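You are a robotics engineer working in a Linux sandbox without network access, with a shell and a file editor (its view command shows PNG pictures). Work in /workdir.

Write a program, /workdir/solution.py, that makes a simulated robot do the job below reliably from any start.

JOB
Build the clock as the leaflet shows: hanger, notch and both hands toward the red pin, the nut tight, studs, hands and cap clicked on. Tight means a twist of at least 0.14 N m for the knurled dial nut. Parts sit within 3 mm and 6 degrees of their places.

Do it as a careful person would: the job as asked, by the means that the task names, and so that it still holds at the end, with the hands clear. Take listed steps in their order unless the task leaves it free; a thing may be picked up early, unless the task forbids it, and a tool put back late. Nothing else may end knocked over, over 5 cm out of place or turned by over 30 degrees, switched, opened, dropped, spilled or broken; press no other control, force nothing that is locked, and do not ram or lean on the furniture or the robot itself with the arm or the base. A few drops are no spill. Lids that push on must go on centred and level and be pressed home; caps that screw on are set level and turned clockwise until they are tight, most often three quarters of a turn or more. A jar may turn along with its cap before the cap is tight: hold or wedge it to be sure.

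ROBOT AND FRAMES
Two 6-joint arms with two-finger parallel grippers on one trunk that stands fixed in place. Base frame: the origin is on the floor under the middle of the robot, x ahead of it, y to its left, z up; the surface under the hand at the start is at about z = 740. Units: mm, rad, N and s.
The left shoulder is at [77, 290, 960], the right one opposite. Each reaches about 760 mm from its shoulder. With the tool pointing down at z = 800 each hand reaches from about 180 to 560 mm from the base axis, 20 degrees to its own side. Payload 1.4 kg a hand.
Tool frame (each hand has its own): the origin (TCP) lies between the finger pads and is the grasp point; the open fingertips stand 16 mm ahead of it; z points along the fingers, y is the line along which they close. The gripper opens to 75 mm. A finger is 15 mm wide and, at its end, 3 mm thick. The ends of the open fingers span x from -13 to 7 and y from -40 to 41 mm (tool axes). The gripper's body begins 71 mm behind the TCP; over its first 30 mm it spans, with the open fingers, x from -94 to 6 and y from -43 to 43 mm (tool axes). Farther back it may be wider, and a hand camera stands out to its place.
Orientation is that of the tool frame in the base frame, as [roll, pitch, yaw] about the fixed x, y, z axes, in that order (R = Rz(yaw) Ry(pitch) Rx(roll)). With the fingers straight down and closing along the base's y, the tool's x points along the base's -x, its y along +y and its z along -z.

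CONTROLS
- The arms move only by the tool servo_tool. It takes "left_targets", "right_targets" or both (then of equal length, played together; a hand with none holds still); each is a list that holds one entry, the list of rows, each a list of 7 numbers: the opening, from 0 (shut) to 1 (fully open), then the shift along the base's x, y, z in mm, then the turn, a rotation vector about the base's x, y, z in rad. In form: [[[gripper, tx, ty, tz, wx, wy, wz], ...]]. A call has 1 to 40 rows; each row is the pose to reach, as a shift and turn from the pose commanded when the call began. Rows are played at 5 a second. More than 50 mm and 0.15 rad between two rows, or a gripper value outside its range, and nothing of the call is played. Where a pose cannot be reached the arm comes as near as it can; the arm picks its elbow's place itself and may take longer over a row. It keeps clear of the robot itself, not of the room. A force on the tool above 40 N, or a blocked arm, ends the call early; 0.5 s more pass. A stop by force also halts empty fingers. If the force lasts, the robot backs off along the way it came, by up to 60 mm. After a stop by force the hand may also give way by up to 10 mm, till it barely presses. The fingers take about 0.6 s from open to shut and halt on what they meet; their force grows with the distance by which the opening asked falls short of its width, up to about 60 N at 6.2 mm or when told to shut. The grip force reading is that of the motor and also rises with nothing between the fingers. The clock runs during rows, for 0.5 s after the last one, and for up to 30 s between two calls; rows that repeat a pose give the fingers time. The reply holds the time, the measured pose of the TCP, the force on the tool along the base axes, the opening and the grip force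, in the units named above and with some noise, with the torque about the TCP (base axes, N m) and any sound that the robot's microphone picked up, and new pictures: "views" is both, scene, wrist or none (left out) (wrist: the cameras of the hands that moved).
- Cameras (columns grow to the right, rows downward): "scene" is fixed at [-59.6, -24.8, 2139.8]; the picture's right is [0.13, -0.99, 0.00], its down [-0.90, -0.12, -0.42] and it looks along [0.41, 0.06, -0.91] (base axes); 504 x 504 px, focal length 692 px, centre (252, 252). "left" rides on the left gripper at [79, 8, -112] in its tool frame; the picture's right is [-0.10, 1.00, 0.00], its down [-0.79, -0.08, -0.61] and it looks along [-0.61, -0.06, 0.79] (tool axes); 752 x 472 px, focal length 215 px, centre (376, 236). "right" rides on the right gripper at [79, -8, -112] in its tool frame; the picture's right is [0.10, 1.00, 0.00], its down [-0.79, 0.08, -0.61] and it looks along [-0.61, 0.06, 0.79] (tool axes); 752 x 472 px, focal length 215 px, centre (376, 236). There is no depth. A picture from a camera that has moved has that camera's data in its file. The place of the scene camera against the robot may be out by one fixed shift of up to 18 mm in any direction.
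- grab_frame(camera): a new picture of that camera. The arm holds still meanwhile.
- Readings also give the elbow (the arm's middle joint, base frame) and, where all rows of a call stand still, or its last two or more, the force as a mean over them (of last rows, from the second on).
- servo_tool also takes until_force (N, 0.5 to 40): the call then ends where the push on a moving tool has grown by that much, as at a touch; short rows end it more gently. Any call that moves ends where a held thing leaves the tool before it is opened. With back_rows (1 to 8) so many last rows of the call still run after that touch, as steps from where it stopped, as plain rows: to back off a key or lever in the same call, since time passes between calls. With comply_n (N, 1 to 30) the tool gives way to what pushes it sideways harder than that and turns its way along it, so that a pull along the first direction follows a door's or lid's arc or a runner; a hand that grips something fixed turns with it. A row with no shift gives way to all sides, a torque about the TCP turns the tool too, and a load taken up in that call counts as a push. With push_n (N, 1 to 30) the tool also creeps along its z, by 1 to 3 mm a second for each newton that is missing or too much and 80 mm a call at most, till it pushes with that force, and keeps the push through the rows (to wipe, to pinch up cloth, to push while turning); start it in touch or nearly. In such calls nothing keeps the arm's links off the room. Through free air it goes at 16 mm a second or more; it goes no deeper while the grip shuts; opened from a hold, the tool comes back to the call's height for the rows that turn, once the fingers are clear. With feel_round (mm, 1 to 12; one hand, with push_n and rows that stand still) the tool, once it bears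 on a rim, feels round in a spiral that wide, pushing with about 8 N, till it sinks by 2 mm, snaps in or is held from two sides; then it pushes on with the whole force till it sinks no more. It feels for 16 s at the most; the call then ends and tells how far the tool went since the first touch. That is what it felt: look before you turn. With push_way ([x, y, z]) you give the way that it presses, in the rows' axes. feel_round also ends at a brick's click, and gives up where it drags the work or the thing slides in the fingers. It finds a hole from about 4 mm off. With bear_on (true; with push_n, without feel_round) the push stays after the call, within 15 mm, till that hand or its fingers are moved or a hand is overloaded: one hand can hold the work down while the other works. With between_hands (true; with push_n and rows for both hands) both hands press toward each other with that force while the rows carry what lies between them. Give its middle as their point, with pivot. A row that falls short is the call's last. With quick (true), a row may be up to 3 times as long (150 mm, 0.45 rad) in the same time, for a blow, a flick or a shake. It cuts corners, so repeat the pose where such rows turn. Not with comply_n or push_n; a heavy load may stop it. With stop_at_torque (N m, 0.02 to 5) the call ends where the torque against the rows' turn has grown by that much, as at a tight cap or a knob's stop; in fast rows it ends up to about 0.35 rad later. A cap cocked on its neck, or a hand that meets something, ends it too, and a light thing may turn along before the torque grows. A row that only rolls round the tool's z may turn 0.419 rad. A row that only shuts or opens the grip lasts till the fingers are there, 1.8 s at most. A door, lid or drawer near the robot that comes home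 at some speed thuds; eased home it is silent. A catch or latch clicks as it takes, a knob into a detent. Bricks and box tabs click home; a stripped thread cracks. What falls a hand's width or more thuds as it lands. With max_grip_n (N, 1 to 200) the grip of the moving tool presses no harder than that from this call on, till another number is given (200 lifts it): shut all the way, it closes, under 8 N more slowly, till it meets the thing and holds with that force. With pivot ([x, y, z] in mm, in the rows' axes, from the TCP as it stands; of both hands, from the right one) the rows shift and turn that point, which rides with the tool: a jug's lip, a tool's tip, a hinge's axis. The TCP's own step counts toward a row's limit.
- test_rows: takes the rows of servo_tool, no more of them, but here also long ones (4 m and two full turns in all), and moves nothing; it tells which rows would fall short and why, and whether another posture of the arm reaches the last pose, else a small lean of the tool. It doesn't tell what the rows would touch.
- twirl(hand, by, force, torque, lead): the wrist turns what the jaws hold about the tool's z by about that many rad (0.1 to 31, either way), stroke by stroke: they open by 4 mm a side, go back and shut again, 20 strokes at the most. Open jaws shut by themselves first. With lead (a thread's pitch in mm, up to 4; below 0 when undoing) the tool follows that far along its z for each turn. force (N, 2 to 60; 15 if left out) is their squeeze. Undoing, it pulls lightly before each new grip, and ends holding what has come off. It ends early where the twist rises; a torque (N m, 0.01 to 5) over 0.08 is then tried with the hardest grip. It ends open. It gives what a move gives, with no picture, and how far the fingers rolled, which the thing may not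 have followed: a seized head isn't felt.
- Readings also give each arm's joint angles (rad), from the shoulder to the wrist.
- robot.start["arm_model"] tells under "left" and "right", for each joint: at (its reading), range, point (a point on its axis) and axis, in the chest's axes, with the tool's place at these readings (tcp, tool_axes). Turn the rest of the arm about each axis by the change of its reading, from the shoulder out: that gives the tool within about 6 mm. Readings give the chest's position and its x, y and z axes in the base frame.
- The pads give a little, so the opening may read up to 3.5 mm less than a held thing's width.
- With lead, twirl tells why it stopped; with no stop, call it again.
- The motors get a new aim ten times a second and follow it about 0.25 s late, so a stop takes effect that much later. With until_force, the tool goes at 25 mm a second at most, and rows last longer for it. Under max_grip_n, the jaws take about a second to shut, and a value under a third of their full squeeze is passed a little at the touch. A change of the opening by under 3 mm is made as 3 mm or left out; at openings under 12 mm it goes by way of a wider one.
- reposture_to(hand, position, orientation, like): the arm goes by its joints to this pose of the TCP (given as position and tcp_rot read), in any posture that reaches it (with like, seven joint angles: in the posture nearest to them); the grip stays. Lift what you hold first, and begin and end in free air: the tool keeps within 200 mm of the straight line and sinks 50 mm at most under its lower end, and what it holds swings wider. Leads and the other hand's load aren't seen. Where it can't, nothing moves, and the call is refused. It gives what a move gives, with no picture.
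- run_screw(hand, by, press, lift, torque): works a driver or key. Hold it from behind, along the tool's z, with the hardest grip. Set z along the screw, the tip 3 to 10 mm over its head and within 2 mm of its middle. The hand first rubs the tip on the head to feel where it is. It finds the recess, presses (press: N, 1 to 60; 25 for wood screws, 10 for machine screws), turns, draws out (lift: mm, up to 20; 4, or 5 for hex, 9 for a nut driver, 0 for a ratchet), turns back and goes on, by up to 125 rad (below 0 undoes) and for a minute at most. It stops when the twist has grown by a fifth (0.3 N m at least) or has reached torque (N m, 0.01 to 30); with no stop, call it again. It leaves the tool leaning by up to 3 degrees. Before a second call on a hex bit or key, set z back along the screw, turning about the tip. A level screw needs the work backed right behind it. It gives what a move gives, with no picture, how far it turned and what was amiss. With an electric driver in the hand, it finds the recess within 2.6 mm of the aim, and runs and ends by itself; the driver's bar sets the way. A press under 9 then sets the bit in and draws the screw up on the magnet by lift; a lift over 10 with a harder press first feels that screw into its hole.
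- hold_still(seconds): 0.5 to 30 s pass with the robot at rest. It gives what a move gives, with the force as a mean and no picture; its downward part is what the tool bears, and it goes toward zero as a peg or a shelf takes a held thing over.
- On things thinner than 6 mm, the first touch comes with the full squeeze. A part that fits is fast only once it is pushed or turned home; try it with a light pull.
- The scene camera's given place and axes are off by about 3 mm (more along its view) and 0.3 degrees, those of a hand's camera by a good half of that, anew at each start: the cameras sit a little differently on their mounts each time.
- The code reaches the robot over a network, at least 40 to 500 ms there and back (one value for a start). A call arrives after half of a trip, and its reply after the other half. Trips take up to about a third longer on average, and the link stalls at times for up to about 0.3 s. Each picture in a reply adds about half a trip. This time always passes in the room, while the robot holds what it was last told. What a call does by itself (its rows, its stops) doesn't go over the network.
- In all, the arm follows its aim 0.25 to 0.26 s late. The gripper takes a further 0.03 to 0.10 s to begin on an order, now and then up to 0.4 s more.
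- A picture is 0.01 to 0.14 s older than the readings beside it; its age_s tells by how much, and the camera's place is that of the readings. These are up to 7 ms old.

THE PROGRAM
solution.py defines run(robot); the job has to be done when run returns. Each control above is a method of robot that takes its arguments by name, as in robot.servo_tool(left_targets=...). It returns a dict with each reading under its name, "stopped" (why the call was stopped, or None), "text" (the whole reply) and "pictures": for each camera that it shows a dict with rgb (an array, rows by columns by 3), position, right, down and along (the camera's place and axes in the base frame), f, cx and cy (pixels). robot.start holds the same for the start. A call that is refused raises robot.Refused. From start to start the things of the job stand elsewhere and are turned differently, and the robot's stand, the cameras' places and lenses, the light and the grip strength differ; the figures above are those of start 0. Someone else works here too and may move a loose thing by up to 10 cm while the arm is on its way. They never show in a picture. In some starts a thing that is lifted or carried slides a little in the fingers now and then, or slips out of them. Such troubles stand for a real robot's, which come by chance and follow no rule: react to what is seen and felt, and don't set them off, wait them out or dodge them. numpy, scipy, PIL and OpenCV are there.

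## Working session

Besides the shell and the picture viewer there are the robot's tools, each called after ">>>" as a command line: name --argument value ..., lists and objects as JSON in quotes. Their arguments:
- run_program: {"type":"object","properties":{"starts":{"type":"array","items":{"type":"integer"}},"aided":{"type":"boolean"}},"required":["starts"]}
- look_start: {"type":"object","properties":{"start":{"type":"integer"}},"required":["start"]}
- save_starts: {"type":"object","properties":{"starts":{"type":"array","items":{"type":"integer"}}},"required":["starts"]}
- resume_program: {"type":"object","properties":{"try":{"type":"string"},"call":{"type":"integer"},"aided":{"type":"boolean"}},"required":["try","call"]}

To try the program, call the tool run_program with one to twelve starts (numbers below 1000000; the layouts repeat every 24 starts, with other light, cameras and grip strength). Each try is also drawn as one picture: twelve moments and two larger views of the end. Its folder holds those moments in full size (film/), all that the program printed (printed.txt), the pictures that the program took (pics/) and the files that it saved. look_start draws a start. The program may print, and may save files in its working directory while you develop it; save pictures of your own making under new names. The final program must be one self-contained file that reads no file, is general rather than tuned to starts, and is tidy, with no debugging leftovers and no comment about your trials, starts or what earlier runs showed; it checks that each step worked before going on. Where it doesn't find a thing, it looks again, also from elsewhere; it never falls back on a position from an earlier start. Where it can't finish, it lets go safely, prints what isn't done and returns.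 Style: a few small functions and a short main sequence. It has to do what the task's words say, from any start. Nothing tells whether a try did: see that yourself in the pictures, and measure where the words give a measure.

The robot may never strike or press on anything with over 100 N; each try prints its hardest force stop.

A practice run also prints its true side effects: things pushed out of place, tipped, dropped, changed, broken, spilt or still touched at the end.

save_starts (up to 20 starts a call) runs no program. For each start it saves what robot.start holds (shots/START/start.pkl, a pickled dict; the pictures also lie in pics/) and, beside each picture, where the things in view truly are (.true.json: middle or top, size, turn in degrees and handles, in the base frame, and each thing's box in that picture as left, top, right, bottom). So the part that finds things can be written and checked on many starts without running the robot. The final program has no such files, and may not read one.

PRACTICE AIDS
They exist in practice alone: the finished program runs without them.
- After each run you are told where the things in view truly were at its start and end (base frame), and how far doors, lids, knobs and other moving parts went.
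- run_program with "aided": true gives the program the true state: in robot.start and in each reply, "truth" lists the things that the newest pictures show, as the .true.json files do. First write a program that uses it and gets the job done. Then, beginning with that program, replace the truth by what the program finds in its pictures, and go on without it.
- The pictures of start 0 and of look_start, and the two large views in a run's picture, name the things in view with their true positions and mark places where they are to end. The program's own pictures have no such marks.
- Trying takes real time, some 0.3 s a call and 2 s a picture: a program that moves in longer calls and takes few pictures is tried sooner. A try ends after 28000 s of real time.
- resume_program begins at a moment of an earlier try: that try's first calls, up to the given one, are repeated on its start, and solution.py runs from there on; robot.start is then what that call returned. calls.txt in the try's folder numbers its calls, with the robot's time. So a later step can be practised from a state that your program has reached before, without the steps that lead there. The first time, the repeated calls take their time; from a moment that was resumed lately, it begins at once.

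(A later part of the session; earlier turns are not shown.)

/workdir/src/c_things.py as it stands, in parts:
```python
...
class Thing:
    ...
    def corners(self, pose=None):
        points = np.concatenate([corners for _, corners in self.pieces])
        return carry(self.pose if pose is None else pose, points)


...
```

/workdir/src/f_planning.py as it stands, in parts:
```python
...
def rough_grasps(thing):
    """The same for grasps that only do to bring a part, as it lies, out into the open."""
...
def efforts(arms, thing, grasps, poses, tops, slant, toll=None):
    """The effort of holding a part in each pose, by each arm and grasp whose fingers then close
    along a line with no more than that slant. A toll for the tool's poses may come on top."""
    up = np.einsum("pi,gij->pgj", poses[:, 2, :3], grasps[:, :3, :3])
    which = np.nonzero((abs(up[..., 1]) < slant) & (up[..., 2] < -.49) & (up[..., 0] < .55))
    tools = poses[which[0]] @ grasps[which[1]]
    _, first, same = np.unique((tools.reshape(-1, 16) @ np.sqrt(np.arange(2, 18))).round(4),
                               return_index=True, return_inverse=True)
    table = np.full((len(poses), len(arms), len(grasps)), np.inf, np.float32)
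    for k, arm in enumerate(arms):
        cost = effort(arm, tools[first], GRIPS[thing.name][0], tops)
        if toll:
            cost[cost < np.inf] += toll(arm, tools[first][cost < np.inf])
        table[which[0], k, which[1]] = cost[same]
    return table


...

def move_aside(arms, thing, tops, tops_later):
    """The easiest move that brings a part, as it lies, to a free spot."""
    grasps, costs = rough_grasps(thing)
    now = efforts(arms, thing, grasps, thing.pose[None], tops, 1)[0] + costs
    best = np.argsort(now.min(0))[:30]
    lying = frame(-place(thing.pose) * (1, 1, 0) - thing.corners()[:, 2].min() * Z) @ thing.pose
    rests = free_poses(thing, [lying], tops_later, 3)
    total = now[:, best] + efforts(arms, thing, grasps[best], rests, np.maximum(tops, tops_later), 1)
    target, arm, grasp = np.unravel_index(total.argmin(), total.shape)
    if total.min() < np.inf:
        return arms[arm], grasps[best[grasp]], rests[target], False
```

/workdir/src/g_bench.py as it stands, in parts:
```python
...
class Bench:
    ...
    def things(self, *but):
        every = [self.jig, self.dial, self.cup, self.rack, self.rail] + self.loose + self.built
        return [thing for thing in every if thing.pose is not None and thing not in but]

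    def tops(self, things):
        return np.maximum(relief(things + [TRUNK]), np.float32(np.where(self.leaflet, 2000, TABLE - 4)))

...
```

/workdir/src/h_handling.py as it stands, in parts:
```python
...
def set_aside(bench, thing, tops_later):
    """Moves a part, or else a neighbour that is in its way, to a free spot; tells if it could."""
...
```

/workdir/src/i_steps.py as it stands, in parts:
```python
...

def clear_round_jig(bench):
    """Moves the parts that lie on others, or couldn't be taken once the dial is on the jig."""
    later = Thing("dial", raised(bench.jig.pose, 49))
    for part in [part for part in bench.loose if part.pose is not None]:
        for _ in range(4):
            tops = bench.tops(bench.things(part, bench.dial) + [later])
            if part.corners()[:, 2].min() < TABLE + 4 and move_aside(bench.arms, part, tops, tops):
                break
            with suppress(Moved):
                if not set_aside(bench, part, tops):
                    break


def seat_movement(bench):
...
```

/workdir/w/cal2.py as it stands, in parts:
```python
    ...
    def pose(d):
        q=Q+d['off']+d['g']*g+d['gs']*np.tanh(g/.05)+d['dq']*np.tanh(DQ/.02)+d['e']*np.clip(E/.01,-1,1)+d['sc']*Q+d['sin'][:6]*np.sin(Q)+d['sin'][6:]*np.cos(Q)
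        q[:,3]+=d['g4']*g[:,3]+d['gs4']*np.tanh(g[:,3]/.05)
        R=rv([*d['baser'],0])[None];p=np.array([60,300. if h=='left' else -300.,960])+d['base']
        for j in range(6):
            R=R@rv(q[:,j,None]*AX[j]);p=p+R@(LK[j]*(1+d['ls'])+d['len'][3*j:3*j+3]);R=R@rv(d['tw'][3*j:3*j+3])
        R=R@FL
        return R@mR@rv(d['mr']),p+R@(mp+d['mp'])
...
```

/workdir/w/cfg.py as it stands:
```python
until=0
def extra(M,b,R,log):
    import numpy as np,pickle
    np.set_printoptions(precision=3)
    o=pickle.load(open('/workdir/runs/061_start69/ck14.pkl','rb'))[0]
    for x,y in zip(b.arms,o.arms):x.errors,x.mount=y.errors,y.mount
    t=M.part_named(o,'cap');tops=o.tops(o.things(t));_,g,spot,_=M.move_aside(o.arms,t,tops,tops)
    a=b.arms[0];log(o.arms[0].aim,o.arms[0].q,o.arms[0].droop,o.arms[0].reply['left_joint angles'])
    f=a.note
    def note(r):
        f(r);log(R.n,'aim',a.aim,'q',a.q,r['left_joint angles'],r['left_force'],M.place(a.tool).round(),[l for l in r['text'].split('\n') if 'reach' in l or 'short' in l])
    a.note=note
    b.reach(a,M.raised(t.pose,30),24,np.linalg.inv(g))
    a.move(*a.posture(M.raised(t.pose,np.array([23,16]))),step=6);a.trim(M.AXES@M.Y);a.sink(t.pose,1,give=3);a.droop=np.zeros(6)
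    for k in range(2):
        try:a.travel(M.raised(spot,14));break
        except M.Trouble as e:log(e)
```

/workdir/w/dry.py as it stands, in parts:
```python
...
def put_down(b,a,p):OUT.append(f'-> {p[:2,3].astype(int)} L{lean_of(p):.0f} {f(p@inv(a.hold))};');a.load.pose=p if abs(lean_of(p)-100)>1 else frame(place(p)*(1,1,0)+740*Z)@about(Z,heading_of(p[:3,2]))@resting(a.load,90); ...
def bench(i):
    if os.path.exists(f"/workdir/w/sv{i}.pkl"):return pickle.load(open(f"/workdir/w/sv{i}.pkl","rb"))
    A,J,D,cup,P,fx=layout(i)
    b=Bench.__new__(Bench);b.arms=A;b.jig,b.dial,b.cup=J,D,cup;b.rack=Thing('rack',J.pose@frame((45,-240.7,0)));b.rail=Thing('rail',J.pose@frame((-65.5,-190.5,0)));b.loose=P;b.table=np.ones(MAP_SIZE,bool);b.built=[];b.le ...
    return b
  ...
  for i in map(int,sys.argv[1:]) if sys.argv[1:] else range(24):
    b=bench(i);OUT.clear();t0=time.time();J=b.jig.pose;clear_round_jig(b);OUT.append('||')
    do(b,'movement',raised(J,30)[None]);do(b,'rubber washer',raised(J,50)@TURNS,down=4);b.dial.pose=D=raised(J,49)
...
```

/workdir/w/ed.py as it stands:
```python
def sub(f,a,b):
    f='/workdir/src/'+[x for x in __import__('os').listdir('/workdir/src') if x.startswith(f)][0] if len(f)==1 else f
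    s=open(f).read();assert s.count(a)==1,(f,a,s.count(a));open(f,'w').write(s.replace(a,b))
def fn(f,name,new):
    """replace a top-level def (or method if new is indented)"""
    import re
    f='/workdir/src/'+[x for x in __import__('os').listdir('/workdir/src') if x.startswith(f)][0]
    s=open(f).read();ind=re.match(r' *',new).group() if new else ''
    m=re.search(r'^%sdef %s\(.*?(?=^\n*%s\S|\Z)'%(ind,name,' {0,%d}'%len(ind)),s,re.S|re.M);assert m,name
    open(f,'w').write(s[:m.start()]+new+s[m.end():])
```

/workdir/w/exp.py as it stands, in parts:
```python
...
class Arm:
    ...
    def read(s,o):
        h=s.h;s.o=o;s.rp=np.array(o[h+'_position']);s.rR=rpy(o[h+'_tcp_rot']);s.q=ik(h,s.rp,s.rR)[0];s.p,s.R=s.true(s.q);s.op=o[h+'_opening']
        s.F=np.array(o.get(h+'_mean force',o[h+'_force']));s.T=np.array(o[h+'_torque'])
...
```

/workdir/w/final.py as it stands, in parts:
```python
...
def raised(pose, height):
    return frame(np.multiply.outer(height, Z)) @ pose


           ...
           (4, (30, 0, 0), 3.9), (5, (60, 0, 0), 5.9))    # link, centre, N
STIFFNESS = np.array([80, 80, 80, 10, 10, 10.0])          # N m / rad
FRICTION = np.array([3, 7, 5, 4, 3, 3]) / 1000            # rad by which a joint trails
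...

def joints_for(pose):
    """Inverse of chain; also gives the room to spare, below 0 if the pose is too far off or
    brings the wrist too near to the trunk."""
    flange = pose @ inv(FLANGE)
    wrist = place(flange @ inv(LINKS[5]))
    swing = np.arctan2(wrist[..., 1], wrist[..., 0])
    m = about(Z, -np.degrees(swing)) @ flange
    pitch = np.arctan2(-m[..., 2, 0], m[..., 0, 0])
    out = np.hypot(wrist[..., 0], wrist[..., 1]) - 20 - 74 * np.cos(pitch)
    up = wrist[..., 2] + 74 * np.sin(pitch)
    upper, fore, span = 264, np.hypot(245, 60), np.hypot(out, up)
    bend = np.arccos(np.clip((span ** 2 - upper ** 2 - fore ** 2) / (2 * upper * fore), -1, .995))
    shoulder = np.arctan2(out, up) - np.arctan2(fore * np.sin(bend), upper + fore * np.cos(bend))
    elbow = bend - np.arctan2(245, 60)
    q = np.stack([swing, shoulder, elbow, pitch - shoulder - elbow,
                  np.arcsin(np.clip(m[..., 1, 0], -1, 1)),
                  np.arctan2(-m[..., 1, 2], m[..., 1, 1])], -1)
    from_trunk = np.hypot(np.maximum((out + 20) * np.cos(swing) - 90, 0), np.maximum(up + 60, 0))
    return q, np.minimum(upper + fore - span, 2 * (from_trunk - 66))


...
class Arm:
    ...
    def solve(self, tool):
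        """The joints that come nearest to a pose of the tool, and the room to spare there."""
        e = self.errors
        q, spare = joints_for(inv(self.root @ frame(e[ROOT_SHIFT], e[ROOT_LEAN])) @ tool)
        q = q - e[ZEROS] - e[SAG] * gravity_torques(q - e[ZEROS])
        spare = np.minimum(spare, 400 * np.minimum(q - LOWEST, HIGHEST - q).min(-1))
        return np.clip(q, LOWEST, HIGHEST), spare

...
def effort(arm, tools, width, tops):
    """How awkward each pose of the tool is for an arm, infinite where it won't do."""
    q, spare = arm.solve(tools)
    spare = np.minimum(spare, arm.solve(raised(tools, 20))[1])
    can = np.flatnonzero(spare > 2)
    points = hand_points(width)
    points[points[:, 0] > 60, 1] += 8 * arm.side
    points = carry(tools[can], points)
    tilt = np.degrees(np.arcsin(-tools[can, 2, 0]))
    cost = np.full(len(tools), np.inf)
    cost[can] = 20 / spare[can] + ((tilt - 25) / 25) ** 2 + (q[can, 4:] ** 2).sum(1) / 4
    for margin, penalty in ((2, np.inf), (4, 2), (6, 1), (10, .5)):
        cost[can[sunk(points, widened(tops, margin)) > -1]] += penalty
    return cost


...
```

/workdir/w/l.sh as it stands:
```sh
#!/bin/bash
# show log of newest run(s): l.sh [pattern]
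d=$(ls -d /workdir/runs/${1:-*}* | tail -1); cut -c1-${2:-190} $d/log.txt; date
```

>>> run_program --starts '[69]' --aided true

```text
start 69: the program ran to its end; ended at 48 s after 24 calls; force stops 16, the hardest at 40 N; side effects: none; picture: runs/063_start69/film.png
truly, at the start (base frame, mm): clock movement middle [379.0, 105.0, 769.0], turned 4.0 degrees; poured dial middle [575.0, 185.0, 795.0], turned -125.0 degrees; rubber washer middle [513.0, -240.0, 741.0], turned 175.0 degrees; brass washer middle [398.0, -190.0, 741.0], turned -176.0 degrees; knurled dial nut middle [456.0, -379.0, 744.0], turned 86.0 degrees; hour stud middle [339.0, -247.0, 747.0], turned -154.0 degrees; hour stud middle [558.0, -183.0, 747.0], turned 2.0 degrees; hour stud middle [520.0, -163.0, 747.0], turned 4.0 degrees; hour stud middle [682.0, -386.0, 747.0], turned 121.0 degrees; short hour hand middle [539.0, 305.0, 744.0], turned -97.0 degrees; long minute hand middle [481.0, 100.0, 744.0], turned -103.0 degrees; centre cap middle [659.0, -31.0, 745.0], turned 54.0 degrees
truly, at the end (base frame, mm): clock movement middle [379.0, 105.0, 769.0], turned 4.0 degrees; poured dial middle [575.0, 185.0, 795.0], turned -125.0 degrees; rubber washer middle [513.0, -240.0, 741.0], turned 175.0 degrees; brass washer middle [398.0, -190.0, 741.0], turned -176.0 degrees; knurled dial nut middle [456.0, -379.0, 744.0], turned 86.0 degrees; hour stud middle [339.0, -247.0, 747.0], turned -154.0 degrees; hour stud middle [558.0, -183.0, 747.0], turned 2.0 degrees; hour stud middle [520.0, -163.0, 747.0], turned 4.0 degrees; hour stud middle [682.0, -386.0, 747.0], turned 121.0 degrees; short hour hand middle [539.0, 305.0, 744.0], turned -97.0 degrees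; long minute hand middle [481.0, 100.0, 744.0], turned -103.0 degrees; centre cap middle [659.0, -31.0, 745.0], turned 54.0 degrees; leaflet middle [853.0, -151.0, 873.0], turned -88.0 degrees
the left arm stopped: stopped in row 5 (left hand): the force on the tool passed its limit at 40 N (the readings are from after the stop); the commanded pose is now the measured one
the left arm stopped: stopped in row 5 (left hand): the force on the tool passed its limit at 40 N (the readings are from after the stop); the commanded pose is now the measured one
the left arm stopped: stopped in row 6 (left hand): the force on the tool passed its limit at 40 N (the readings are from after the stop); the commanded pose is now the measured one
the left arm stopped: stopped in row 5 (left hand): the force on the tool passed its limit at 40 N (the readings are from after the stop); the commanded pose is now the measured one
END at step 0 of 15 calls 24 time 48.3 real 34
```

```bash
cd /workdir; w/l.sh 063 330
```

```text
[-0.697  0.812 -0.39   0.462  0.176 -0.262] [-0.697  0.825 -0.383  0.451  0.177 -0.259] [0. 0. 0. 0. 0. 0.] [0.696, 0.826, 0.0, 1.189, 0.45, 1.747, 0.258]
3 aim [-0.483  0.191 -0.144  1.499 -0.007 -0.485] q [-0.483  0.19  -0.142  1.485 -0.006 -0.484] [0.483, 0.19, 0.0, 1.431, 1.485, 1.564, 0.485] [-2.7, 0.6, -2.3] [ 291.  157. 1028.] []
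4 aim [-0.483  0.191 -0.144  1.48  -0.007 -0.485] q [-0.423  1.338 -0.917  0.26  -0.328 -0.079] [0.424, 1.34, 0.0, 0.649, 0.262, 1.241, 0.079] [-1.0, -0.1, -0.4] [642. -21. 781.] []
5 aim [-0.422  1.323 -0.892  0.243 -0.333 -0.077] q [-0.424  1.351 -0.896  0.225 -0.328 -0.079] [0.422, 1.349, 0.0, 0.677, 0.222, 1.243, 0.079] [1.6, -1.0, 0.0] [641. -20. 769.] []
6 aim [-0.422  1.348 -0.884  0.212 -0.333 -0.077] q [-0.422  1.365 -0.875  0.171 -0.329 -0.079] [0.422, 1.367, 0.0, 0.693, 0.175, 1.241, 0.079] [14.1, -5.5, -3.1] [643. -21. 760.] []
7 aim [-0.422  1.367 -0.878  0.173 -0.333 -0.077] q [-0.424  1.367 -0.875  0.171 -0.329 -0.079] [0.424, 1.367, 0.0, 0.696, 0.173, 1.241, 0.079] [3.2, -1.8, 0.4] [643. -21. 759.] []
7     sink l [ 0.852  1.645 -0.21 ] F [3.2, -1.8, 0.4]
8 aim [-0.422  1.369 -0.879  0.171 -0.333 -0.077] q [-0.422  1.27  -1.156  0.565 -0.331 -0.077] [0.422, 1.272, 0.0, 0.408, 0.569, 1.239, 0.077] [-20.8, 9.1, -2.9] [639. -19. 876.] []
   !! 9 stopped in row 2 (left hand): the force on the tool passed its limit at 40 N (the readings are from after the stop); the commanded pose is now the measured one None 
9 aim [-0.419  1.297 -1.228  0.601 -0.331 -0.076] q [-0.421  1.298 -1.11   0.6   -0.333 -0.079] [0.422, 1.293, 0.0, 0.471, 0.595, 1.239, 0.079] [4.6, -2.6, -1.9] [623. -12. 837.] []
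the left arm stopped: stopped in row 2 (left hand): the force on the tool passed its limit at 40 N (the readings are from after the stop); the commanded pose is now the measured one
   !! 10 stopped in row 6 (left hand): the force on the tool passed its limit at 40 N (the readings are from after the stop); the commanded pose is now the measured one None 
10 aim [-0.421  1.298 -1.11   0.6   -0.333 -0.079] q [-0.423  1.319 -1.129  0.719 -0.331 -0.08 ] [0.422, 1.314, 0.0, 0.454, 0.712, 1.239, 0.079] [-2.8, 0.9, -0.8] [602.  -2. 819.] []
the left arm stopped: stopped in row 6 (left hand): the force on the tool passed its limit at 40 N (the readings are from after the stop); the commanded pose is now the measured one
   !! 11 stopped in row 5 (left hand): the force on the tool passed its limit at 40 N (the readings are from after the stop); the commanded pose is now the measured one None 
11 aim [-0.423  1.319 -1.129  0.719 -0.331 -0.08 ] q [-0.426  1.29  -1.101  0.782 -0.334 -0.078] [0.426, 1.29, 0.0, 0.469, 0.782, 1.239, 0.079] [-2.2, 1.4, -2.4] [588.   4. 822.] []
   !! 12 stopped in row 5 (left hand): the force on the tool passed its limit at 40 N (the readings are from after the stop); the commanded pose is now the measured one None 
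12 aim [-0.426  1.29  -1.101  0.782 -0.334 -0.078] q [-0.425  1.292 -1.111  0.87  -0.333 -0.079] [0.426, 1.292, 0.0, 0.463, 0.869, 1.239, 0.08] [-10.0, 4.1, -1.7] [572.  11. 818.] []
   !! 13 stopped in row 5 (left hand): the force on the tool passed its limit at 40 N (the readings are from after the stop); the commanded pose is now the measured one None 
13 aim [-0.425  1.292 -1.111  0.87  -0.333 -0.079] q [-0.425  1.255 -1.093  0.908 -0.334 -0.08 ] [0.426, 1.26, 0.0, 0.466, 0.915, 1.237, 0.08] [8.6, -4.0, -1.1] [565.  14. 831.] []
## the left arm stopped: stopped in row 5 (left hand): the force on the tool passed its limit at 40 N (the readings are from after the stop); the commanded pose is now the measured one
   !! 14 stopped in row 3 (left hand): the force on the tool passed its limit at 40 N (the readings are from after the stop); the commanded pose is now the measured one None 
14 aim [-0.425  1.255 -1.093  0.908 -0.334 -0.08 ] q [-0.428  1.268 -1.088  0.96  -0.335 -0.08 ] [0.428, 1.262, 0.0, 0.494, 0.953, 1.237, 0.08] [11.9, -4.0, -0.4] [551.  19. 820.] []
   !! 15 stopped in row 5 (left hand): the force on the tool passed its limit at 40 N (the readings are from after the stop); the commanded pose is now the measured one None 
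15 aim [-0.428  1.268 -1.088  0.96  -0.335 -0.08 ] q [-0.428  1.308 -1.138  1.077 -0.331 -0.081] [0.428, 1.302, 0.0, 0.443, 1.072, 1.239, 0.082] [-1.4, -0.2, 0.0] [531.  28. 810.] []
   !! 16 stopped in row 5 (left hand): the force on the tool passed its limit at 40 N (the readings are from after the stop); the commanded pose is now the measured one None 
16 aim [-0.428  1.308 -1.138  1.077 -0.331 -0.081] q [-0.427  1.264 -1.086  1.136 -0.331 -0.082] [0.428, 1.26, 0.0, 0.492, 1.131, 1.241, 0.082] [8.7, -4.7, 0.4] [515.  36. 819.] []
## the left arm stopped: stopped in row 5 (left hand): the force on the tool passed its limit at 40 N (the readings are from after the stop); the commanded pose is now the measured one
   !! 17 stopped in row 5 (left hand): the force on the tool passed its limit at 40 N (the readings are from after the stop); the commanded pose is now the measured one None 
17 aim [-0.427  1.264 -1.086  1.136 -0.331 -0.082] q [-0.43   1.288 -1.09   1.234 -0.331 -0.083] [0.431, 1.293, 0.0, 0.468, 1.241, 1.241, 0.082] [-5.1, 2.2, -1.8] [491.  45. 809.] []
   !! 18 stopped in row 5 (left hand): the force on the tool passed its limit at 40 N (the readings are from after the stop); the commanded pose is now the measured one None 
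18 aim [-0.43   1.288 -1.09   1.234 -0.331 -0.083] q [-0.428  1.289 -1.1    1.256 -0.332 -0.083] [0.429, 1.288, 0.0, 0.473, 1.255, 1.239, 0.084] [7.9, -3.7, -0.3] [489.  46. 812.] []
   !! 19 stopped in row 6 (left hand): the force on the tool passed its limit at 40 N (the readings are from after the stop); the commanded pose is now the measured one None 
19 aim [-0.428  1.289 -1.1    1.256 -0.332 -0.083] q [-0.43   1.277 -1.099  1.229 -0.33  -0.085] [0.429, 1.279, 0.0, 0.466, 1.232, 1.241, 0.086] [-2.5, 0.9, 1.0] [495.  43. 816.] []
## the left arm stopped: stopped in row 6 (left hand): the force on the tool passed its limit at 40 N (the readings are from after the stop); the commanded pose is now the measured one
   !! 20 stopped in row 6 (left hand): the force on the tool passed its limit at 40 N (the readings are from after the stop); the commanded pose is now the measured one None 
20 aim [-0.43   1.277 -1.099  1.229 -0.33  -0.085] q [-0.432  1.285 -1.129  1.249 -0.328 -0.086] [0.433, 1.283, 0.0, 0.445, 1.246, 1.243, 0.086] [-0.4, 0.4, -0.5] [495.  42. 820.] []
   !! 21 stopped in row 3 (left hand): the force on the tool passed its limit at 40 N (the readings are from after the stop); the commanded pose is now the measured one None 
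21 aim [-0.432  1.285 -1.129  1.249 -0.328 -0.086] q [-0.433  1.296 -1.106  1.255 -0.33  -0.085] [0.433, 1.299, 0.0, 0.459, 1.258, 1.243, 0.086] [8.8, -3.5, -1.4] [488.  45. 810.] []
   !! 22 stopped in row 5 (left hand): the force on the tool passed its limit at 40 N (the readings are from after the stop); the commanded pose is now the measured one None 
22 aim [-0.433  1.296 -1.106  1.255 -0.33  -0.085] q [-0.436  1.319 -1.069  1.246 -0.324 -0.087] [0.436, 1.318, 0.0, 0.504, 1.244, 1.248, 0.087] [-1.6, 1.1, -4.9] [479.  49. 790.] []
## the left arm stopped: stopped in row 5 (left hand): the force on the tool passed its limit at 40 N (the readings are from after the stop); the commanded pose is now the measured one
   !! 23 stopped in row 5 (left hand): the force on the tool passed its limit at 40 N (the readings are from after the stop); the commanded pose is now the measured one None 
23 aim [-0.436  1.319 -1.069  1.246 -0.324 -0.087] q [-0.436  1.278 -1.111  1.261 -0.321 -0.087] [0.436, 1.276, 0.0, 0.463, 1.258, 1.25, 0.087] [-2.0, 0.8, -3.4] [490.  44. 819.] []
   !! 24 stopped in row 4 (left hand): the force on the tool passed its limit at 40 N (the readings are from after the stop); the commanded pose is now the measured one None 
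24 aim [-0.436  1.278 -1.111  1.261 -0.321 -0.087] q [-0.437  1.276 -1.115  1.267 -0.321 -0.087] [0.436, 1.274, 0.0, 0.459, 1.265, 1.25, 0.087] [-1.2, 1.8, -0.9] [489.  43. 821.] []
## END at step 0 of 15 calls 24 time 48.30 real 34
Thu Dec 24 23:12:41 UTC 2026
```

```bash
cd /workdir; cat > /tmp/e3.py <<'EOF'
exec(open('/workdir/w/ed.py').read())
sub('a','''def joints_for(pose):
    """Inverse of chain; also gives the room to spare, below 0 if the pose is too far off or
    brings the wrist too near to the trunk."""''','''def joints_for(pose, reach=516):
    """Inverse of chain, with the wrist kept within reach of the shoulder; also gives the room to
    spare, below 0 if the pose is too far off or brings the wrist too near to the trunk."""''')
sub('a','''    bend = np.arccos(np.clip((span ** 2 - upper ** 2 - fore ** 2) / (2 * upper * fore), -1, .995))''','''    bend = np.arccos((span.clip(20, reach) ** 2 - upper ** 2 - fore ** 2) / (2 * upper * fore))''')
sub('a','upper + fore - span, 2','reach - span, 2')
sub('a','''STIFFNESS =''','''REACH = 508                             # nearer to full stretch, friction reads as a great force
STIFFNESS =''')
sub('b','e[ROOT_LEAN])) @ tool)','e[ROOT_LEAN])) @ tool, REACH)')
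sub('f','''    can = np.flatnonzero(spare > 2)''','''    can = np.flatnonzero(spare > 0)''')
sub('f','20 / spare[can] +','20 / (spare[can] + 3) +')
EOF
python3 /tmp/e3.py; (timeout 570 python3 w/dry.py 0 1 2 3 4 5 6 7 8 9 10 11 > /tmp/d1 &  timeout 570 python3 w/dry.py 12 13 14 15 16 17 18 19 20 21 22 23 > /tmp/d2; wait); cat /tmp/d1 /tmp/d2
```

```text
0 [520  50] 17s ||
1 [570 100] 15s ||
2 [518   1] 15s || l:hour[512 275] -12/40 e0.5 -> [298   0] L0 -100/40; r:hour[298   0] 100/29 e0.4 => 10/29 | l:minu[666 147] -2/40 e1.1 -> [370  70] L0 30/40; l:minu[370  70] -100/29 e0.6 => 0/29 |
3 [563 104] 17s || r:stud[ 623 -238]L90 -61/40 e6.9 -> [403 -52] L100 -20/30; r:stud[395 -49]L90 -20/5 e1.1 -> [406 -60] L50 40/44; r:stud[406 -60]L50 40/4 e0.9 => 50/54 |
4 [520 100] 13s ||
5 [520 150] 13s || r:stud[543 -36] 0/39 e4.2 => 29/39 |
6 [520 100] 13s ||
7 [559 148] 13s l:cap[710 157] -40/54 e3.9 -> [426 -40] L0 -50/54; || l:stud[520  53] 50/45 e6.2 => -29/44 |
8 [513  94] 19s || r:stud[574 -16]L180 59/40 e0.8 -> [300   0] L180 70/40; l:stud[300   0]L180 10/-19 e3.7 -> [296   8] L100 -69/60; r:stud[293  16]L90 110/44 e1.2 -> [342  63] L50 10/5; l:stud[342  63]L50 10/35 e0.6 => 69/-14 |
9 [570   0] 11s || l:hour[537 427] 39/25 e0.3 -> [300   0] L0 -90/25; r:hour[300   0] 90/34 e0.4 => 20/34 | l:minu[530 214] 178/49 einf => -10/50 | r:cap[ 594 -138] -38/29 e5.0 => 30/29 |
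10 [520 100] 10s || (hidden)
11 [569   3] 14s || r:stud[ 768 -239] 46/48 R-25 e2.6 -> [426  42] L0 66/48 R-25; r:stud[426  42] 50/29 e0.2 => 30/29 | l:hour[462 127] 23/24 e0.4 -> [336 -62] L0 -90/25; r:hour[336 -62] 90/34 e0.5 => 20/34 |
12 [509  49] 22s || r:stud[529 -59]L50 59/50 e4.8 -> [360  40] L50 59/50; l:stud[360  40]L50 0/25 e0.3 -> [294  70] L50 -120/25; r:stud[294  70]L50 59/10 e0.6 => 59/59 |
13 [520 150] 16s l:stud[509 226] 90/15 e1.7 -> [266  48] L0 -50/15; ||
14 [520  50] 12s || (hidden) l:hour[483 528] 71/25 e0.4 -> [300   0] L0 -90/24; r:hour[300   0] 100/34 e0.5 => 20/34 |
15 [520  50] 13s l:stud[437  70] 0/29 e0.3 -> [354  62] L0 -40/29; || (hidden) r:minu[413  13] 17/40 e0.5 -> [300   0] L0 90/40; l:minu[300   0] -90/29 e0.3 => 0/29 |
16 [520  50] 16s || r:stud[ 667 -101] 22/45 e1.2 -> [370  70] L0 60/44; l:stud[370  70] -40/25 e0.1 => -10/24 |
17 [520 100] 14s || l:cap[668 118] -63/55 e4.3 => -60/55 |
18 [514 150] 14s l:cap[428 127] -10/29 e0.2 -> [350  96] L0 -40/29; ||
19 [570 150] 13s || l:minu[500 252] -11/39 e1.0 -> [370  70] L0 29/39; l:minu[370  70] -110/29 e0.7 => 20/29 |Traceback (most recent call last):
  File "/workdir/w/dry.py", line 29, in <module>
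    for n,(h,_) in SEATS.items():do(b,n,raised(D,h)@(TURNS if n=='cap' else TURNS[:1]))
                                 ~~^^^^^^^^^^^^^^^^^^^^^^^^^^^^^^^^^^^^^^^^^^^^^^^^^^^^
  File "/workdir/w/dry.py", line 17, in do
    a,s=fetch(b,t,seats,toll);OUT.append('=> '+f(s@inv(a.hold))+' |')
        ~~~~~^^^^^^^^^^^^^^^^
  File "/workdir/src/h_handling.py", line 130, in fetch
    bench.search(thing, place(thing.pose))
    ~~~~~~~~~~~~^^^^^^^^^^^^^^^^^^^^^^^^^^
  File "/workdir/src/g_bench.py", line 121, in search
    views.append(self.picture_from(arm, tool, 60).blank_gripper())
                 ~~~~~~~~~~~~~~~~~^^^^^^^^^^^^^^^
  File "/workdir/src/g_bench.py", line 66, in picture_from
    self.reach(arm, tool, gap)
    ~~~~~~~~~~^^^^^^^^^^^^^^^^
  File "/workdir/src/g_bench.py", line 60, in reach
    self.park(self.other(arm))
    ~~~~~~~~~^^^^^^^^^^^^^^^^^
  File "/workdir/src/g_bench.py", line 46, in park
    arm.rise()
    ~~~~~~~~^^
  File "/workdir/src/b_arm.py", line 133, in rise
    with suppress(self.robot.Refused):
                  ^^^^^^^^^^^^^^^^^^
AttributeError: 'NoneType' object has no attribute 'Refused'
```

```bash
cd /workdir; cat > /tmp/e4.py <<'EOF'
exec(open('/workdir/w/ed.py').read())
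sub('f','.round(4),','.round(9),')
fn('f','move_aside','''def least_effort(arms, thing, tops):
    """How awkward the easiest grasp of a part is, as it lies."""
    grasps, costs = rough_grasps(thing)
    return (efforts(arms, thing, grasps, thing.pose[None], tops, 1) + costs).min()


'''+open('/workdir/src/f_planning.py').read().split('\n\n\n')[-1])
fn('i','clear_round_jig','''def clear_round_jig(bench):
    """Moves the parts that lie on others, or would be hard to take once the dial is on the jig."""
    mounted = Thing("dial", raised(bench.jig.pose, 49))
    for part in [part for part in bench.loose if part.pose is not None]:
        for _ in range(4):
            maps = bench.tops(bench.things(part)), bench.tops(bench.things(part, bench.dial) + [mounted])
            now, later = (least_effort(bench.arms, part, tops) for tops in maps)
            if later < now + 2 and part.corners()[:, 2].min() < TABLE + 4:
                break
            with suppress(Moved):
                if not set_aside(bench, part, maps[1]):
                    break
''')
sub('/workdir/w/dry.py',"def bench(i):","Bench.search=lambda *a:None\ndef bench(i):")
EOF
python3 /tmp/e4.py; tail -22 src/f_planning.py;  (timeout 570 python3 w/dry.py 0 1 2 3 4 5 6 7 8 9 10 11 > /tmp/d1 &  timeout 570 python3 w/dry.py 12 13 14 15 16 17 18 19 20 21 22 23 > /tmp/d2; wait); cat /tmp/d1 /tmp/d2
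```

```text
    target, arm, grasp = np.unravel_index(total.argmin(), total.shape)
    if total.min() < np.inf:
        return arms[arm], grasps[grasp], poses[target], target < len(goals)


def least_effort(arms, thing, tops):
    """How awkward the easiest grasp of a part is, as it lies."""
    grasps, costs = rough_grasps(thing)
    return (efforts(arms, thing, grasps, thing.pose[None], tops, 1) + costs).min()


def move_aside(arms, thing, tops, tops_later):
    """The easiest move that brings a part, as it lies, to a free spot."""
    grasps, costs = rough_grasps(thing)
    now = efforts(arms, thing, grasps, thing.pose[None], tops, 1)[0] + costs
    best = np.argsort(now.min(0))[:30]
    lying = frame(-place(thing.pose) * (1, 1, 0) - thing.corners()[:, 2].min() * Z) @ thing.pose
    rests = free_poses(thing, [lying], tops_later, 3)
    total = now[:, best] + efforts(arms, thing, grasps[best], rests, np.maximum(tops, tops_later), 1)
    target, arm, grasp = np.unravel_index(total.argmin(), total.shape)
    if total.min() < np.inf:
        return arms[arm], grasps[best[grasp]], rests[target], False
0 [520  50] 17s ||
1 [570 100] 15s ||
2 [518   1] 15s || l:hour[512 275] -12/40 e0.5 -> [298   0] L0 -100/40; r:hour[298   0] 100/29 e0.4 => 10/29 | l:minu[666 147] -2/40 e1.1 -> [370  70] L0 30/40; l:minu[370  70] -100/29 e0.6 => 0/29 |
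3 [563 104] 21s || r:stud[ 623 -238]L90 -61/40 e6.9 -> [295  -7] L100 59/30; r:stud[291 -15]L90 59/5 e0.8 -> [406 -60] L50 40/44; r:stud[406 -60]L50 40/4 e0.9 => 50/54 |
4 [520 100] 17s l:stud[656 144] -10/34 e1.2 -> [368   0] L0 -50/34; ||
5 [520 150] 15s || r:stud[543 -36] 0/39 e4.2 => 29/39 |
6 [520 100] 17s ||
7 [559 148] 17s l:cap[710 157] -40/54 e3.9 -> [426 -40] L0 -50/54; l:stud[520  53] -40/24 e0.3 -> [322  50] L0 -40/25; ||
8 [513  94] 23s || r:stud[574 -16]L180 59/40 e0.8 -> [370 -70] L180 29/40; r:stud[370 -70]L180 -30/-24 e4.6 -> [365 -77] L100 59/55; r:stud[361 -85]L90 59/5 e0.8 -> [364 -74] L50 40/44; r:stud[364 -74]L50 40/0 e1.2 => 49/49 |
9 [570   0] 16s || l:hour[537 427] 39/25 e0.3 -> [300   0] L0 -90/25; r:hour[300   0] 90/34 e0.4 => 20/34 | l:minu[530 214] 28/25 e0.3 -> [300   0] L0 -90/25; r:minu[300   0] 90/34 e0.4 => 20/34 | r:cap[ 594 -138] -38/29 e5.0 => 30/29 |
10 [520 100] 14s || (hidden)
11 [569   3] 17s || r:stud[ 768 -239] 46/48 R-25 e2.6 -> [426  42] L0 66/48 R-25; r:stud[426  42] 50/29 e0.2 => 30/29 | l:hour[462 127] 23/24 e0.4 -> [336 -62] L0 -90/25; r:hour[336 -62] 90/34 e0.5 => 20/34 |
12 [509  49] 20s r:cap[540 -51] 20/29 e0.8 -> [ 380 -100] L0 30/29; || r:stud[529 -59]L50 90/40 e1.7 -> [360  40] L50 50/40; r:stud[360  40]L50 139/0 e1.8 => 59/49 |
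13 [520 150] 19s l:stud[509 226] 90/15 e1.7 -> [266  48] L0 -50/15; ||
14 [520  50] 15s || (hidden) l:hour[483 528] 71/25 e0.4 -> [300   0] L0 -90/24; r:hour[300   0] 100/34 e0.5 => 20/34 |
15 [520  50] 17s l:stud[437  70] 0/29 e0.3 -> [354  62] L0 -40/29; || (hidden) r:minu[413  13] 17/40 e0.5 -> [300   0] L0 90/40; l:minu[300   0] -90/29 e0.3 => 0/29 |
16 [520  50] 18s || r:stud[ 667 -101] 22/45 e1.2 -> [370  70] L0 60/44; l:stud[370  70] -40/25 e0.1 => -10/24 |
17 [520 100] 17s l:cap[668 118] 0/40 e1.6 -> [400 -24] L0 -40/40; ||
18 [514 150] 17s l:cap[428 127] -10/29 e0.2 -> [350  96] L0 -40/29; ||
19 [570 150] 15s || l:minu[500 252] -11/39 e1.0 -> [370  70] L0 29/39; l:minu[370  70] -110/29 e0.7 => 20/29 |
20 [563 101] 18s r:bras[557  -2] 30/34 e0.5 -> [370   0] L0 50/34; r:stud[ 420 -117] 30/25 e0.1 -> [354 -68] L0 40/25; || l:move[400 105] -77/25 e0.3 -> [440  74] L0 19/25; l:move[440  74] -80/29 e0.4 => 0/29 | FAIL cap [726.69  57.73] |
21 [508 -49] 22s r:cap[647 -29] 20/40 e4.3 -> [366   2] L0 50/39; || r:stud[ 508 -162] 90/34 e1.0 -> [380  66] L0 49/34; l:stud[380  66] -40/29 e0.1 => -29/29 | r:stud[ 547 -189]L90 91/15 e2.9 -> [349 -68] L50 70/54; r:stud[349 -68]L50 70/0 e1.3 => 60/49 |
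22 [ 511 -148] 15s || r:stud[ 270 -372]L90 69/-29 e5.2 => 29/59 |
23 [522 147] 16s r:stud[578  73] 86/48 R-7 e4.4 -> [376 -64] L0 56/48 R-7; || l:stud[684 122] -50/50 e5.8 => -39/49 |
```

```bash
cd /workdir; echo "until=99;tries=3" > w/cfg.py
```

```text
(no output)
```

>>> run_program --starts '[35]' --aided true

```text
start 35: the program ran to its end; ended at 1862 s after 616 calls; force stops 0; side effects: none; picture: runs/064_start35/film.png
truly, at the start (base frame, mm): clock movement middle [409.0, 219.0, 769.0], turned 177.0 degrees; poured dial middle [625.0, 235.0, 795.0], turned -125.0 degrees; rubber washer middle [522.0, -140.0, 741.0], turned -173.0 degrees; brass washer middle [410.0, -115.0, 741.0], turned -169.0 degrees; knurled dial nut middle [392.0, -218.0, 744.0], turned 98.0 degrees; hour stud middle [767.0, -245.0, 747.0], turned 56.0 degrees; hour stud middle [402.0, -60.0, 747.0], turned 4.0 degrees; hour stud middle [679.0, -231.0, 747.0], turned 175.0 degrees; hour stud middle [450.0, -113.0, 747.0], turned -137.0 degrees; short hour hand middle [445.0, 122.0, 744.0], turned 94.0 degrees; long minute hand middle [350.0, 29.0, 744.0], turned 147.0 degrees; centre cap middle [444.0, -218.0, 745.0], turned -72.0 degrees
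truly, at the end (base frame, mm): clock movement middle [580.0, 1.0, 799.0], turned -90.0 degrees; poured dial middle [569.0, 0.0, 792.0], turned -90.0 degrees; brass washer middle [570.0, 0.0, 796.0], turned -172.0 degrees; knurled dial nut middle [569.0, 1.0, 807.0], turned 101.0 degrees; hour stud middle [767.0, -245.0, 747.0], turned 56.0 degrees; hour stud middle [402.0, -60.0, 747.0], turned 4.0 degrees; hour stud middle [679.0, -231.0, 747.0], turned 175.0 degrees; hour stud middle [450.0, -113.0, 747.0], turned -137.0 degrees; short hour hand middle [445.0, 122.0, 744.0], turned 94.0 degrees; long minute hand middle [350.0, 29.0, 744.0], turned 147.0 degrees; centre cap middle [444.0, -218.0, 745.0], turned -72.0 degrees
the brass washer isn't down on its seat
the brass washer can't be found
the nut can't be found
the nut can't be found
the nut can't be found
END at step 6 of 15 calls 616 time 1862.1 real 1316
```

```bash
cd /workdir; w/l.sh 064 170
```

```text
===== 0 finding the parts call 0 time 0 real 0
    jig [569.5   5.6 740. ] yaw 0.3 lean 0
    dial [623.1 241.2 792. ] yaw -34.6 lean 0
    cup [622.9 241.4 740. ] yaw -34.6 lean 0
    rack [ 616.5 -234.4  740. ] yaw 0.4 lean 0
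    rail [ 505.9 -185.   740. ] yaw 0.5 lean 0
    movement [407.7 234.9 740. ] yaw -92.6 lean 0
    minute hand [366.7  60.1 740. ] yaw -122.1 lean 0
    hour hand [462.6 128.6 740. ] yaw -175.9 lean 0
    rubber washer [ 522.5 -135.2  740. ] yaw 0.0 lean 0
    nut [ 393.5 -213.9  740. ] yaw 0.0 lean 0
    brass washer [ 410.5 -110.6  740. ] yaw 0.0 lean 0
    cap [ 445.4 -213.6  740. ] yaw 0.0 lean 0
    stud [ 449.9 -108.6  740. ] yaw 0.0 lean 0
    stud [401.4 -55.7 740. ] yaw 0.0 lean 0
    stud [ 680.5 -224.7  740. ] yaw 0.0 lean 0
    stud [ 768.3 -238.2  740. ] yaw 0.0 lean 0
    missing []
===== 1 making room call 71 time 171.70 real 153
===== 2 the movement call 71 time 171.70 real 159
71 pick left movement [407.7 234.9 740. ] lean 0 [408.8 239.9 776.6] h-103 t35 r0
74   still True [408.8 234.7 740. ] yaw -92.56 TRUE [409.0, 219.0, 769.0] yaw 177.0 tilt 0
77     sink l [-0.2 -1.7  0.2] F [-0.9, 0.3, 0.9]
78   picked, opening 6.40 tool off [-0.2 -1.6  0.3]
78 line_up left [566.    6.2 806.9] h-10 t35 r0 spare 29
81   hold change [0.5 0.  0.2] 0.3 deg seat change [ 0.2  0.2 -0.8] held [565.9   6.1 793.1] TRUE [577.0, 0.0, 823.0] yaw -90.0 tilt 1
##    movement [ 1.1 -1.   0.4]
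##    built_in movement 0.48 [ 1.8 -0.9 -0.8] 0.62
90   built [569.5   5.6 770. ] TRUE [581.0, -1.0, 799.0] yaw -90.0 tilt 0
===== 3 the rubber washer call 90 time 254.50 real 211
91 pick right rubber washer [ 522.5 -135.2  740. ] lean 0 [ 517.7 -137.   756.9] h20 t35 r0
94   still True [ 523.9 -135.7  740. ] yaw 0.00 TRUE [522.0, -140.0, 741.0] yaw -173.0 tilt 0
97     sink r [-0.9  0.8  4.2] F [-2.4, -0.1, 5.0]
98     press r 1.50 [ 522.8 -134.9  740.1] F [1.4, 0.7, 3.2] 
99   picked, opening 20.80 tool off [-0.9  0.8  0.3]
99 line_up right [564.6   2.6 807.3] h31 t34 r0 spare 35
102   hold change [1.5 0.6 2.8] -0.0 deg seat change [ 0.  -0.4 -0.9] held [569.3   6.1 843.3] TRUE [571.0, 2.0, 844.0] yaw -173.0 tilt 1
107     sink r [-1.1  1.4 17.8] F [-0.7, -0.7, 3.2]
##    built_in rubber washer 0.17 [ 0.1 -0.5 15. ] -0.00
110 search rubber washer [569.5   5.6 786. ]
200   built [569.5   5.6 786. ] TRUE [571.0, 1.0, 805.0] yaw -176.0 tilt 31
===== 4 the dial call 200 time 636.70 real 466
##    dial 0.59 [625.8 241.7 793.8]
##    dial in hand 0.73 [-1.3 -1.3 -1.2] [ 0.1  0.2 -0.3] off [-6.5 -1.4 66.2] [ 1.3  1.4 -0.5]
##    dial in hand 0.71 [-0.   0.3  0.3] [-0.  -0.1  0. ] off [-1.1 -0.5 59.6] [-0.4 -0.1 -0. ]
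223     sink l [-0.7 -0.3  0.5] F [-0.1, 0.4, 0.4]
##    dial on 0.73 [-2.9 -0.2  1.6] [-0.   0.2 -0.2]
===== 5 the brass washer call 226 time 705.10 real 524
227 pick right brass washer [ 410.5 -110.6  740. ] lean 0 [ 406.  -113.2  756.9] h30 t35 r0
230   still True [ 413.2 -110.3  740. ] yaw 0.00 TRUE [410.0, -115.0, 741.0] yaw -169.0 tilt 0
233     sink r [0.  0.1 4.5] F [-2.2, -2.4, 6.5]
234     press r 1.50 [ 413.1 -110.4  740.9] F [0.5, 0.7, 1.6] 
235   picked, opening 19.50 tool off [-0.3  0.   0.9]
235 line_up right [564.9   2.8 816.8] h30 t35 r-0 spare 35
238   hold change [0.6 0.5 0.6] -0.0 deg seat change [-1.5 -0.6 -0.4] held [568.8   6.6 842.1] TRUE [569.0, 1.0, 844.0] yaw -170.0 tilt 0
243     sink r [0.8 2.1 7. ] F [1.2, 0.5, 2.7]
##    built_in brass washer 0.38 [ 1.  -0.5  4.5] 0.00
## the brass washer isn't down on its seat
247 pick left brass washer [570.5   5.1 799.5] lean 0 [565.1   8.2 815.9] h-30 t40 r0
250   still False [570.5   5.1 799.5] yaw 0.35 TRUE [569.0, 1.0, 805.0] yaw -166.0 tilt 37
250 search brass washer [570.5   5.1 799.5]
257   found [ 394.3 -220.9  740. ] lean 0 TRUE [569.0, 1.0, 805.0] yaw -166.0 tilt 37
257 pick right brass washer [ 394.3 -220.9  740. ] lean 0 [ 390.5 -229.5  759.5] h48 t50 r16
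261   still False [ 394.3 -220.9  740. ] yaw 0.00 TRUE [569.0, 1.0, 805.0] yaw -166.0 tilt 37
261 search brass washer [ 394.3 -220.9  740. ]
## the brass washer can't be found
336 search brass washer [622.9 241.4 740. ]
361   found [ 392.2 -217.8  740. ] lean 0 TRUE [569.0, 1.0, 805.0] yaw -166.0 tilt 37
361 pick left brass washer [ 392.2 -217.8  740. ] lean 0 [ 384.5 -212.7  759.5] h-52 t50 r16
363   still True [ 395.2 -214.2  740. ] yaw 0.00 TRUE [569.0, 1.0, 805.0] yaw -166.0 tilt 37
366     sink l [ 1.2 -0.8  4.3] F [-1.4, 2.0, 2.3]
367     press l 1.50 [ 396.  -214.5  740.3] F [1.1, -1.9, 1.6] 
368   picked, opening 20.80 tool off [ 0.4  0.3 -0.5]
368 put_down left [412.  10. 740.] lean 0 [403.3  14.4 758.5] h-51 t51 r16
371     sink l [-0.3 -3.1  7. ] F [-1.3, 0.9, 2.4]
372     press l 0 [411.8   6.7 743.3] F [0.7, 0.1, -0.1] 
373 pick left brass washer [411.8   6.7 740. ] lean 0 [407.8  10.  756.9] h-40 t35 r0
376   still True [409.5   8.  740. ] yaw 0.00 TRUE [569.0, 1.0, 805.0] yaw -166.0 tilt 37
379     sink l [-2.8 -0.2  4.3] F [-2.1, 2.3, 8.0]
380     press l 1.50 [406.4   8.  740.5] F [0.6, -0.2, 1.5] 
381   picked, opening 19.80 tool off [-3.2  0.2  0.6]
381 line_up left [562.8   9.4 816.5] h-30 t35 r-0 spare 37
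384   hold change [-0.3 -0.4  0.1] -0.0 deg seat change [-1.1  0.2 -0.2] held [566.4   6.  839.8] TRUE [569.0, 1.0, 805.0] yaw -166.0 tilt 37
389     sink l [ 1.2 -0.3  6.3] F [-0.4, -0.5, 1.5]
##    built_in brass washer 0.57 [0.8 0.4 0.7] -0.00
392   built [569.5   5.6 795. ] TRUE [570.0, 0.0, 796.0] yaw -172.0 tilt 0
===== 6 the nut call 392 time 1190.10 real 881
393 pick right nut [ 393.5 -213.9  740. ] lean 0 [ 388.6 -215.7  758.6] h20 t35 r0
396   still False [ 393.5 -213.9  740. ] yaw 0.00 TRUE [350.0, 29.0, 744.0] yaw 147.0 tilt 0
396 search nut [ 393.5 -213.9  740. ]
## the nut can't be found
470 search nut [622.9 241.4 740. ]
## the nut can't be found
543 search nut [622.9 241.4 740. ]
## the nut can't be found
## END at step 6 of 15 calls 616 time 1862.10 real 1316
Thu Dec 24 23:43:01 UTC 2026
```

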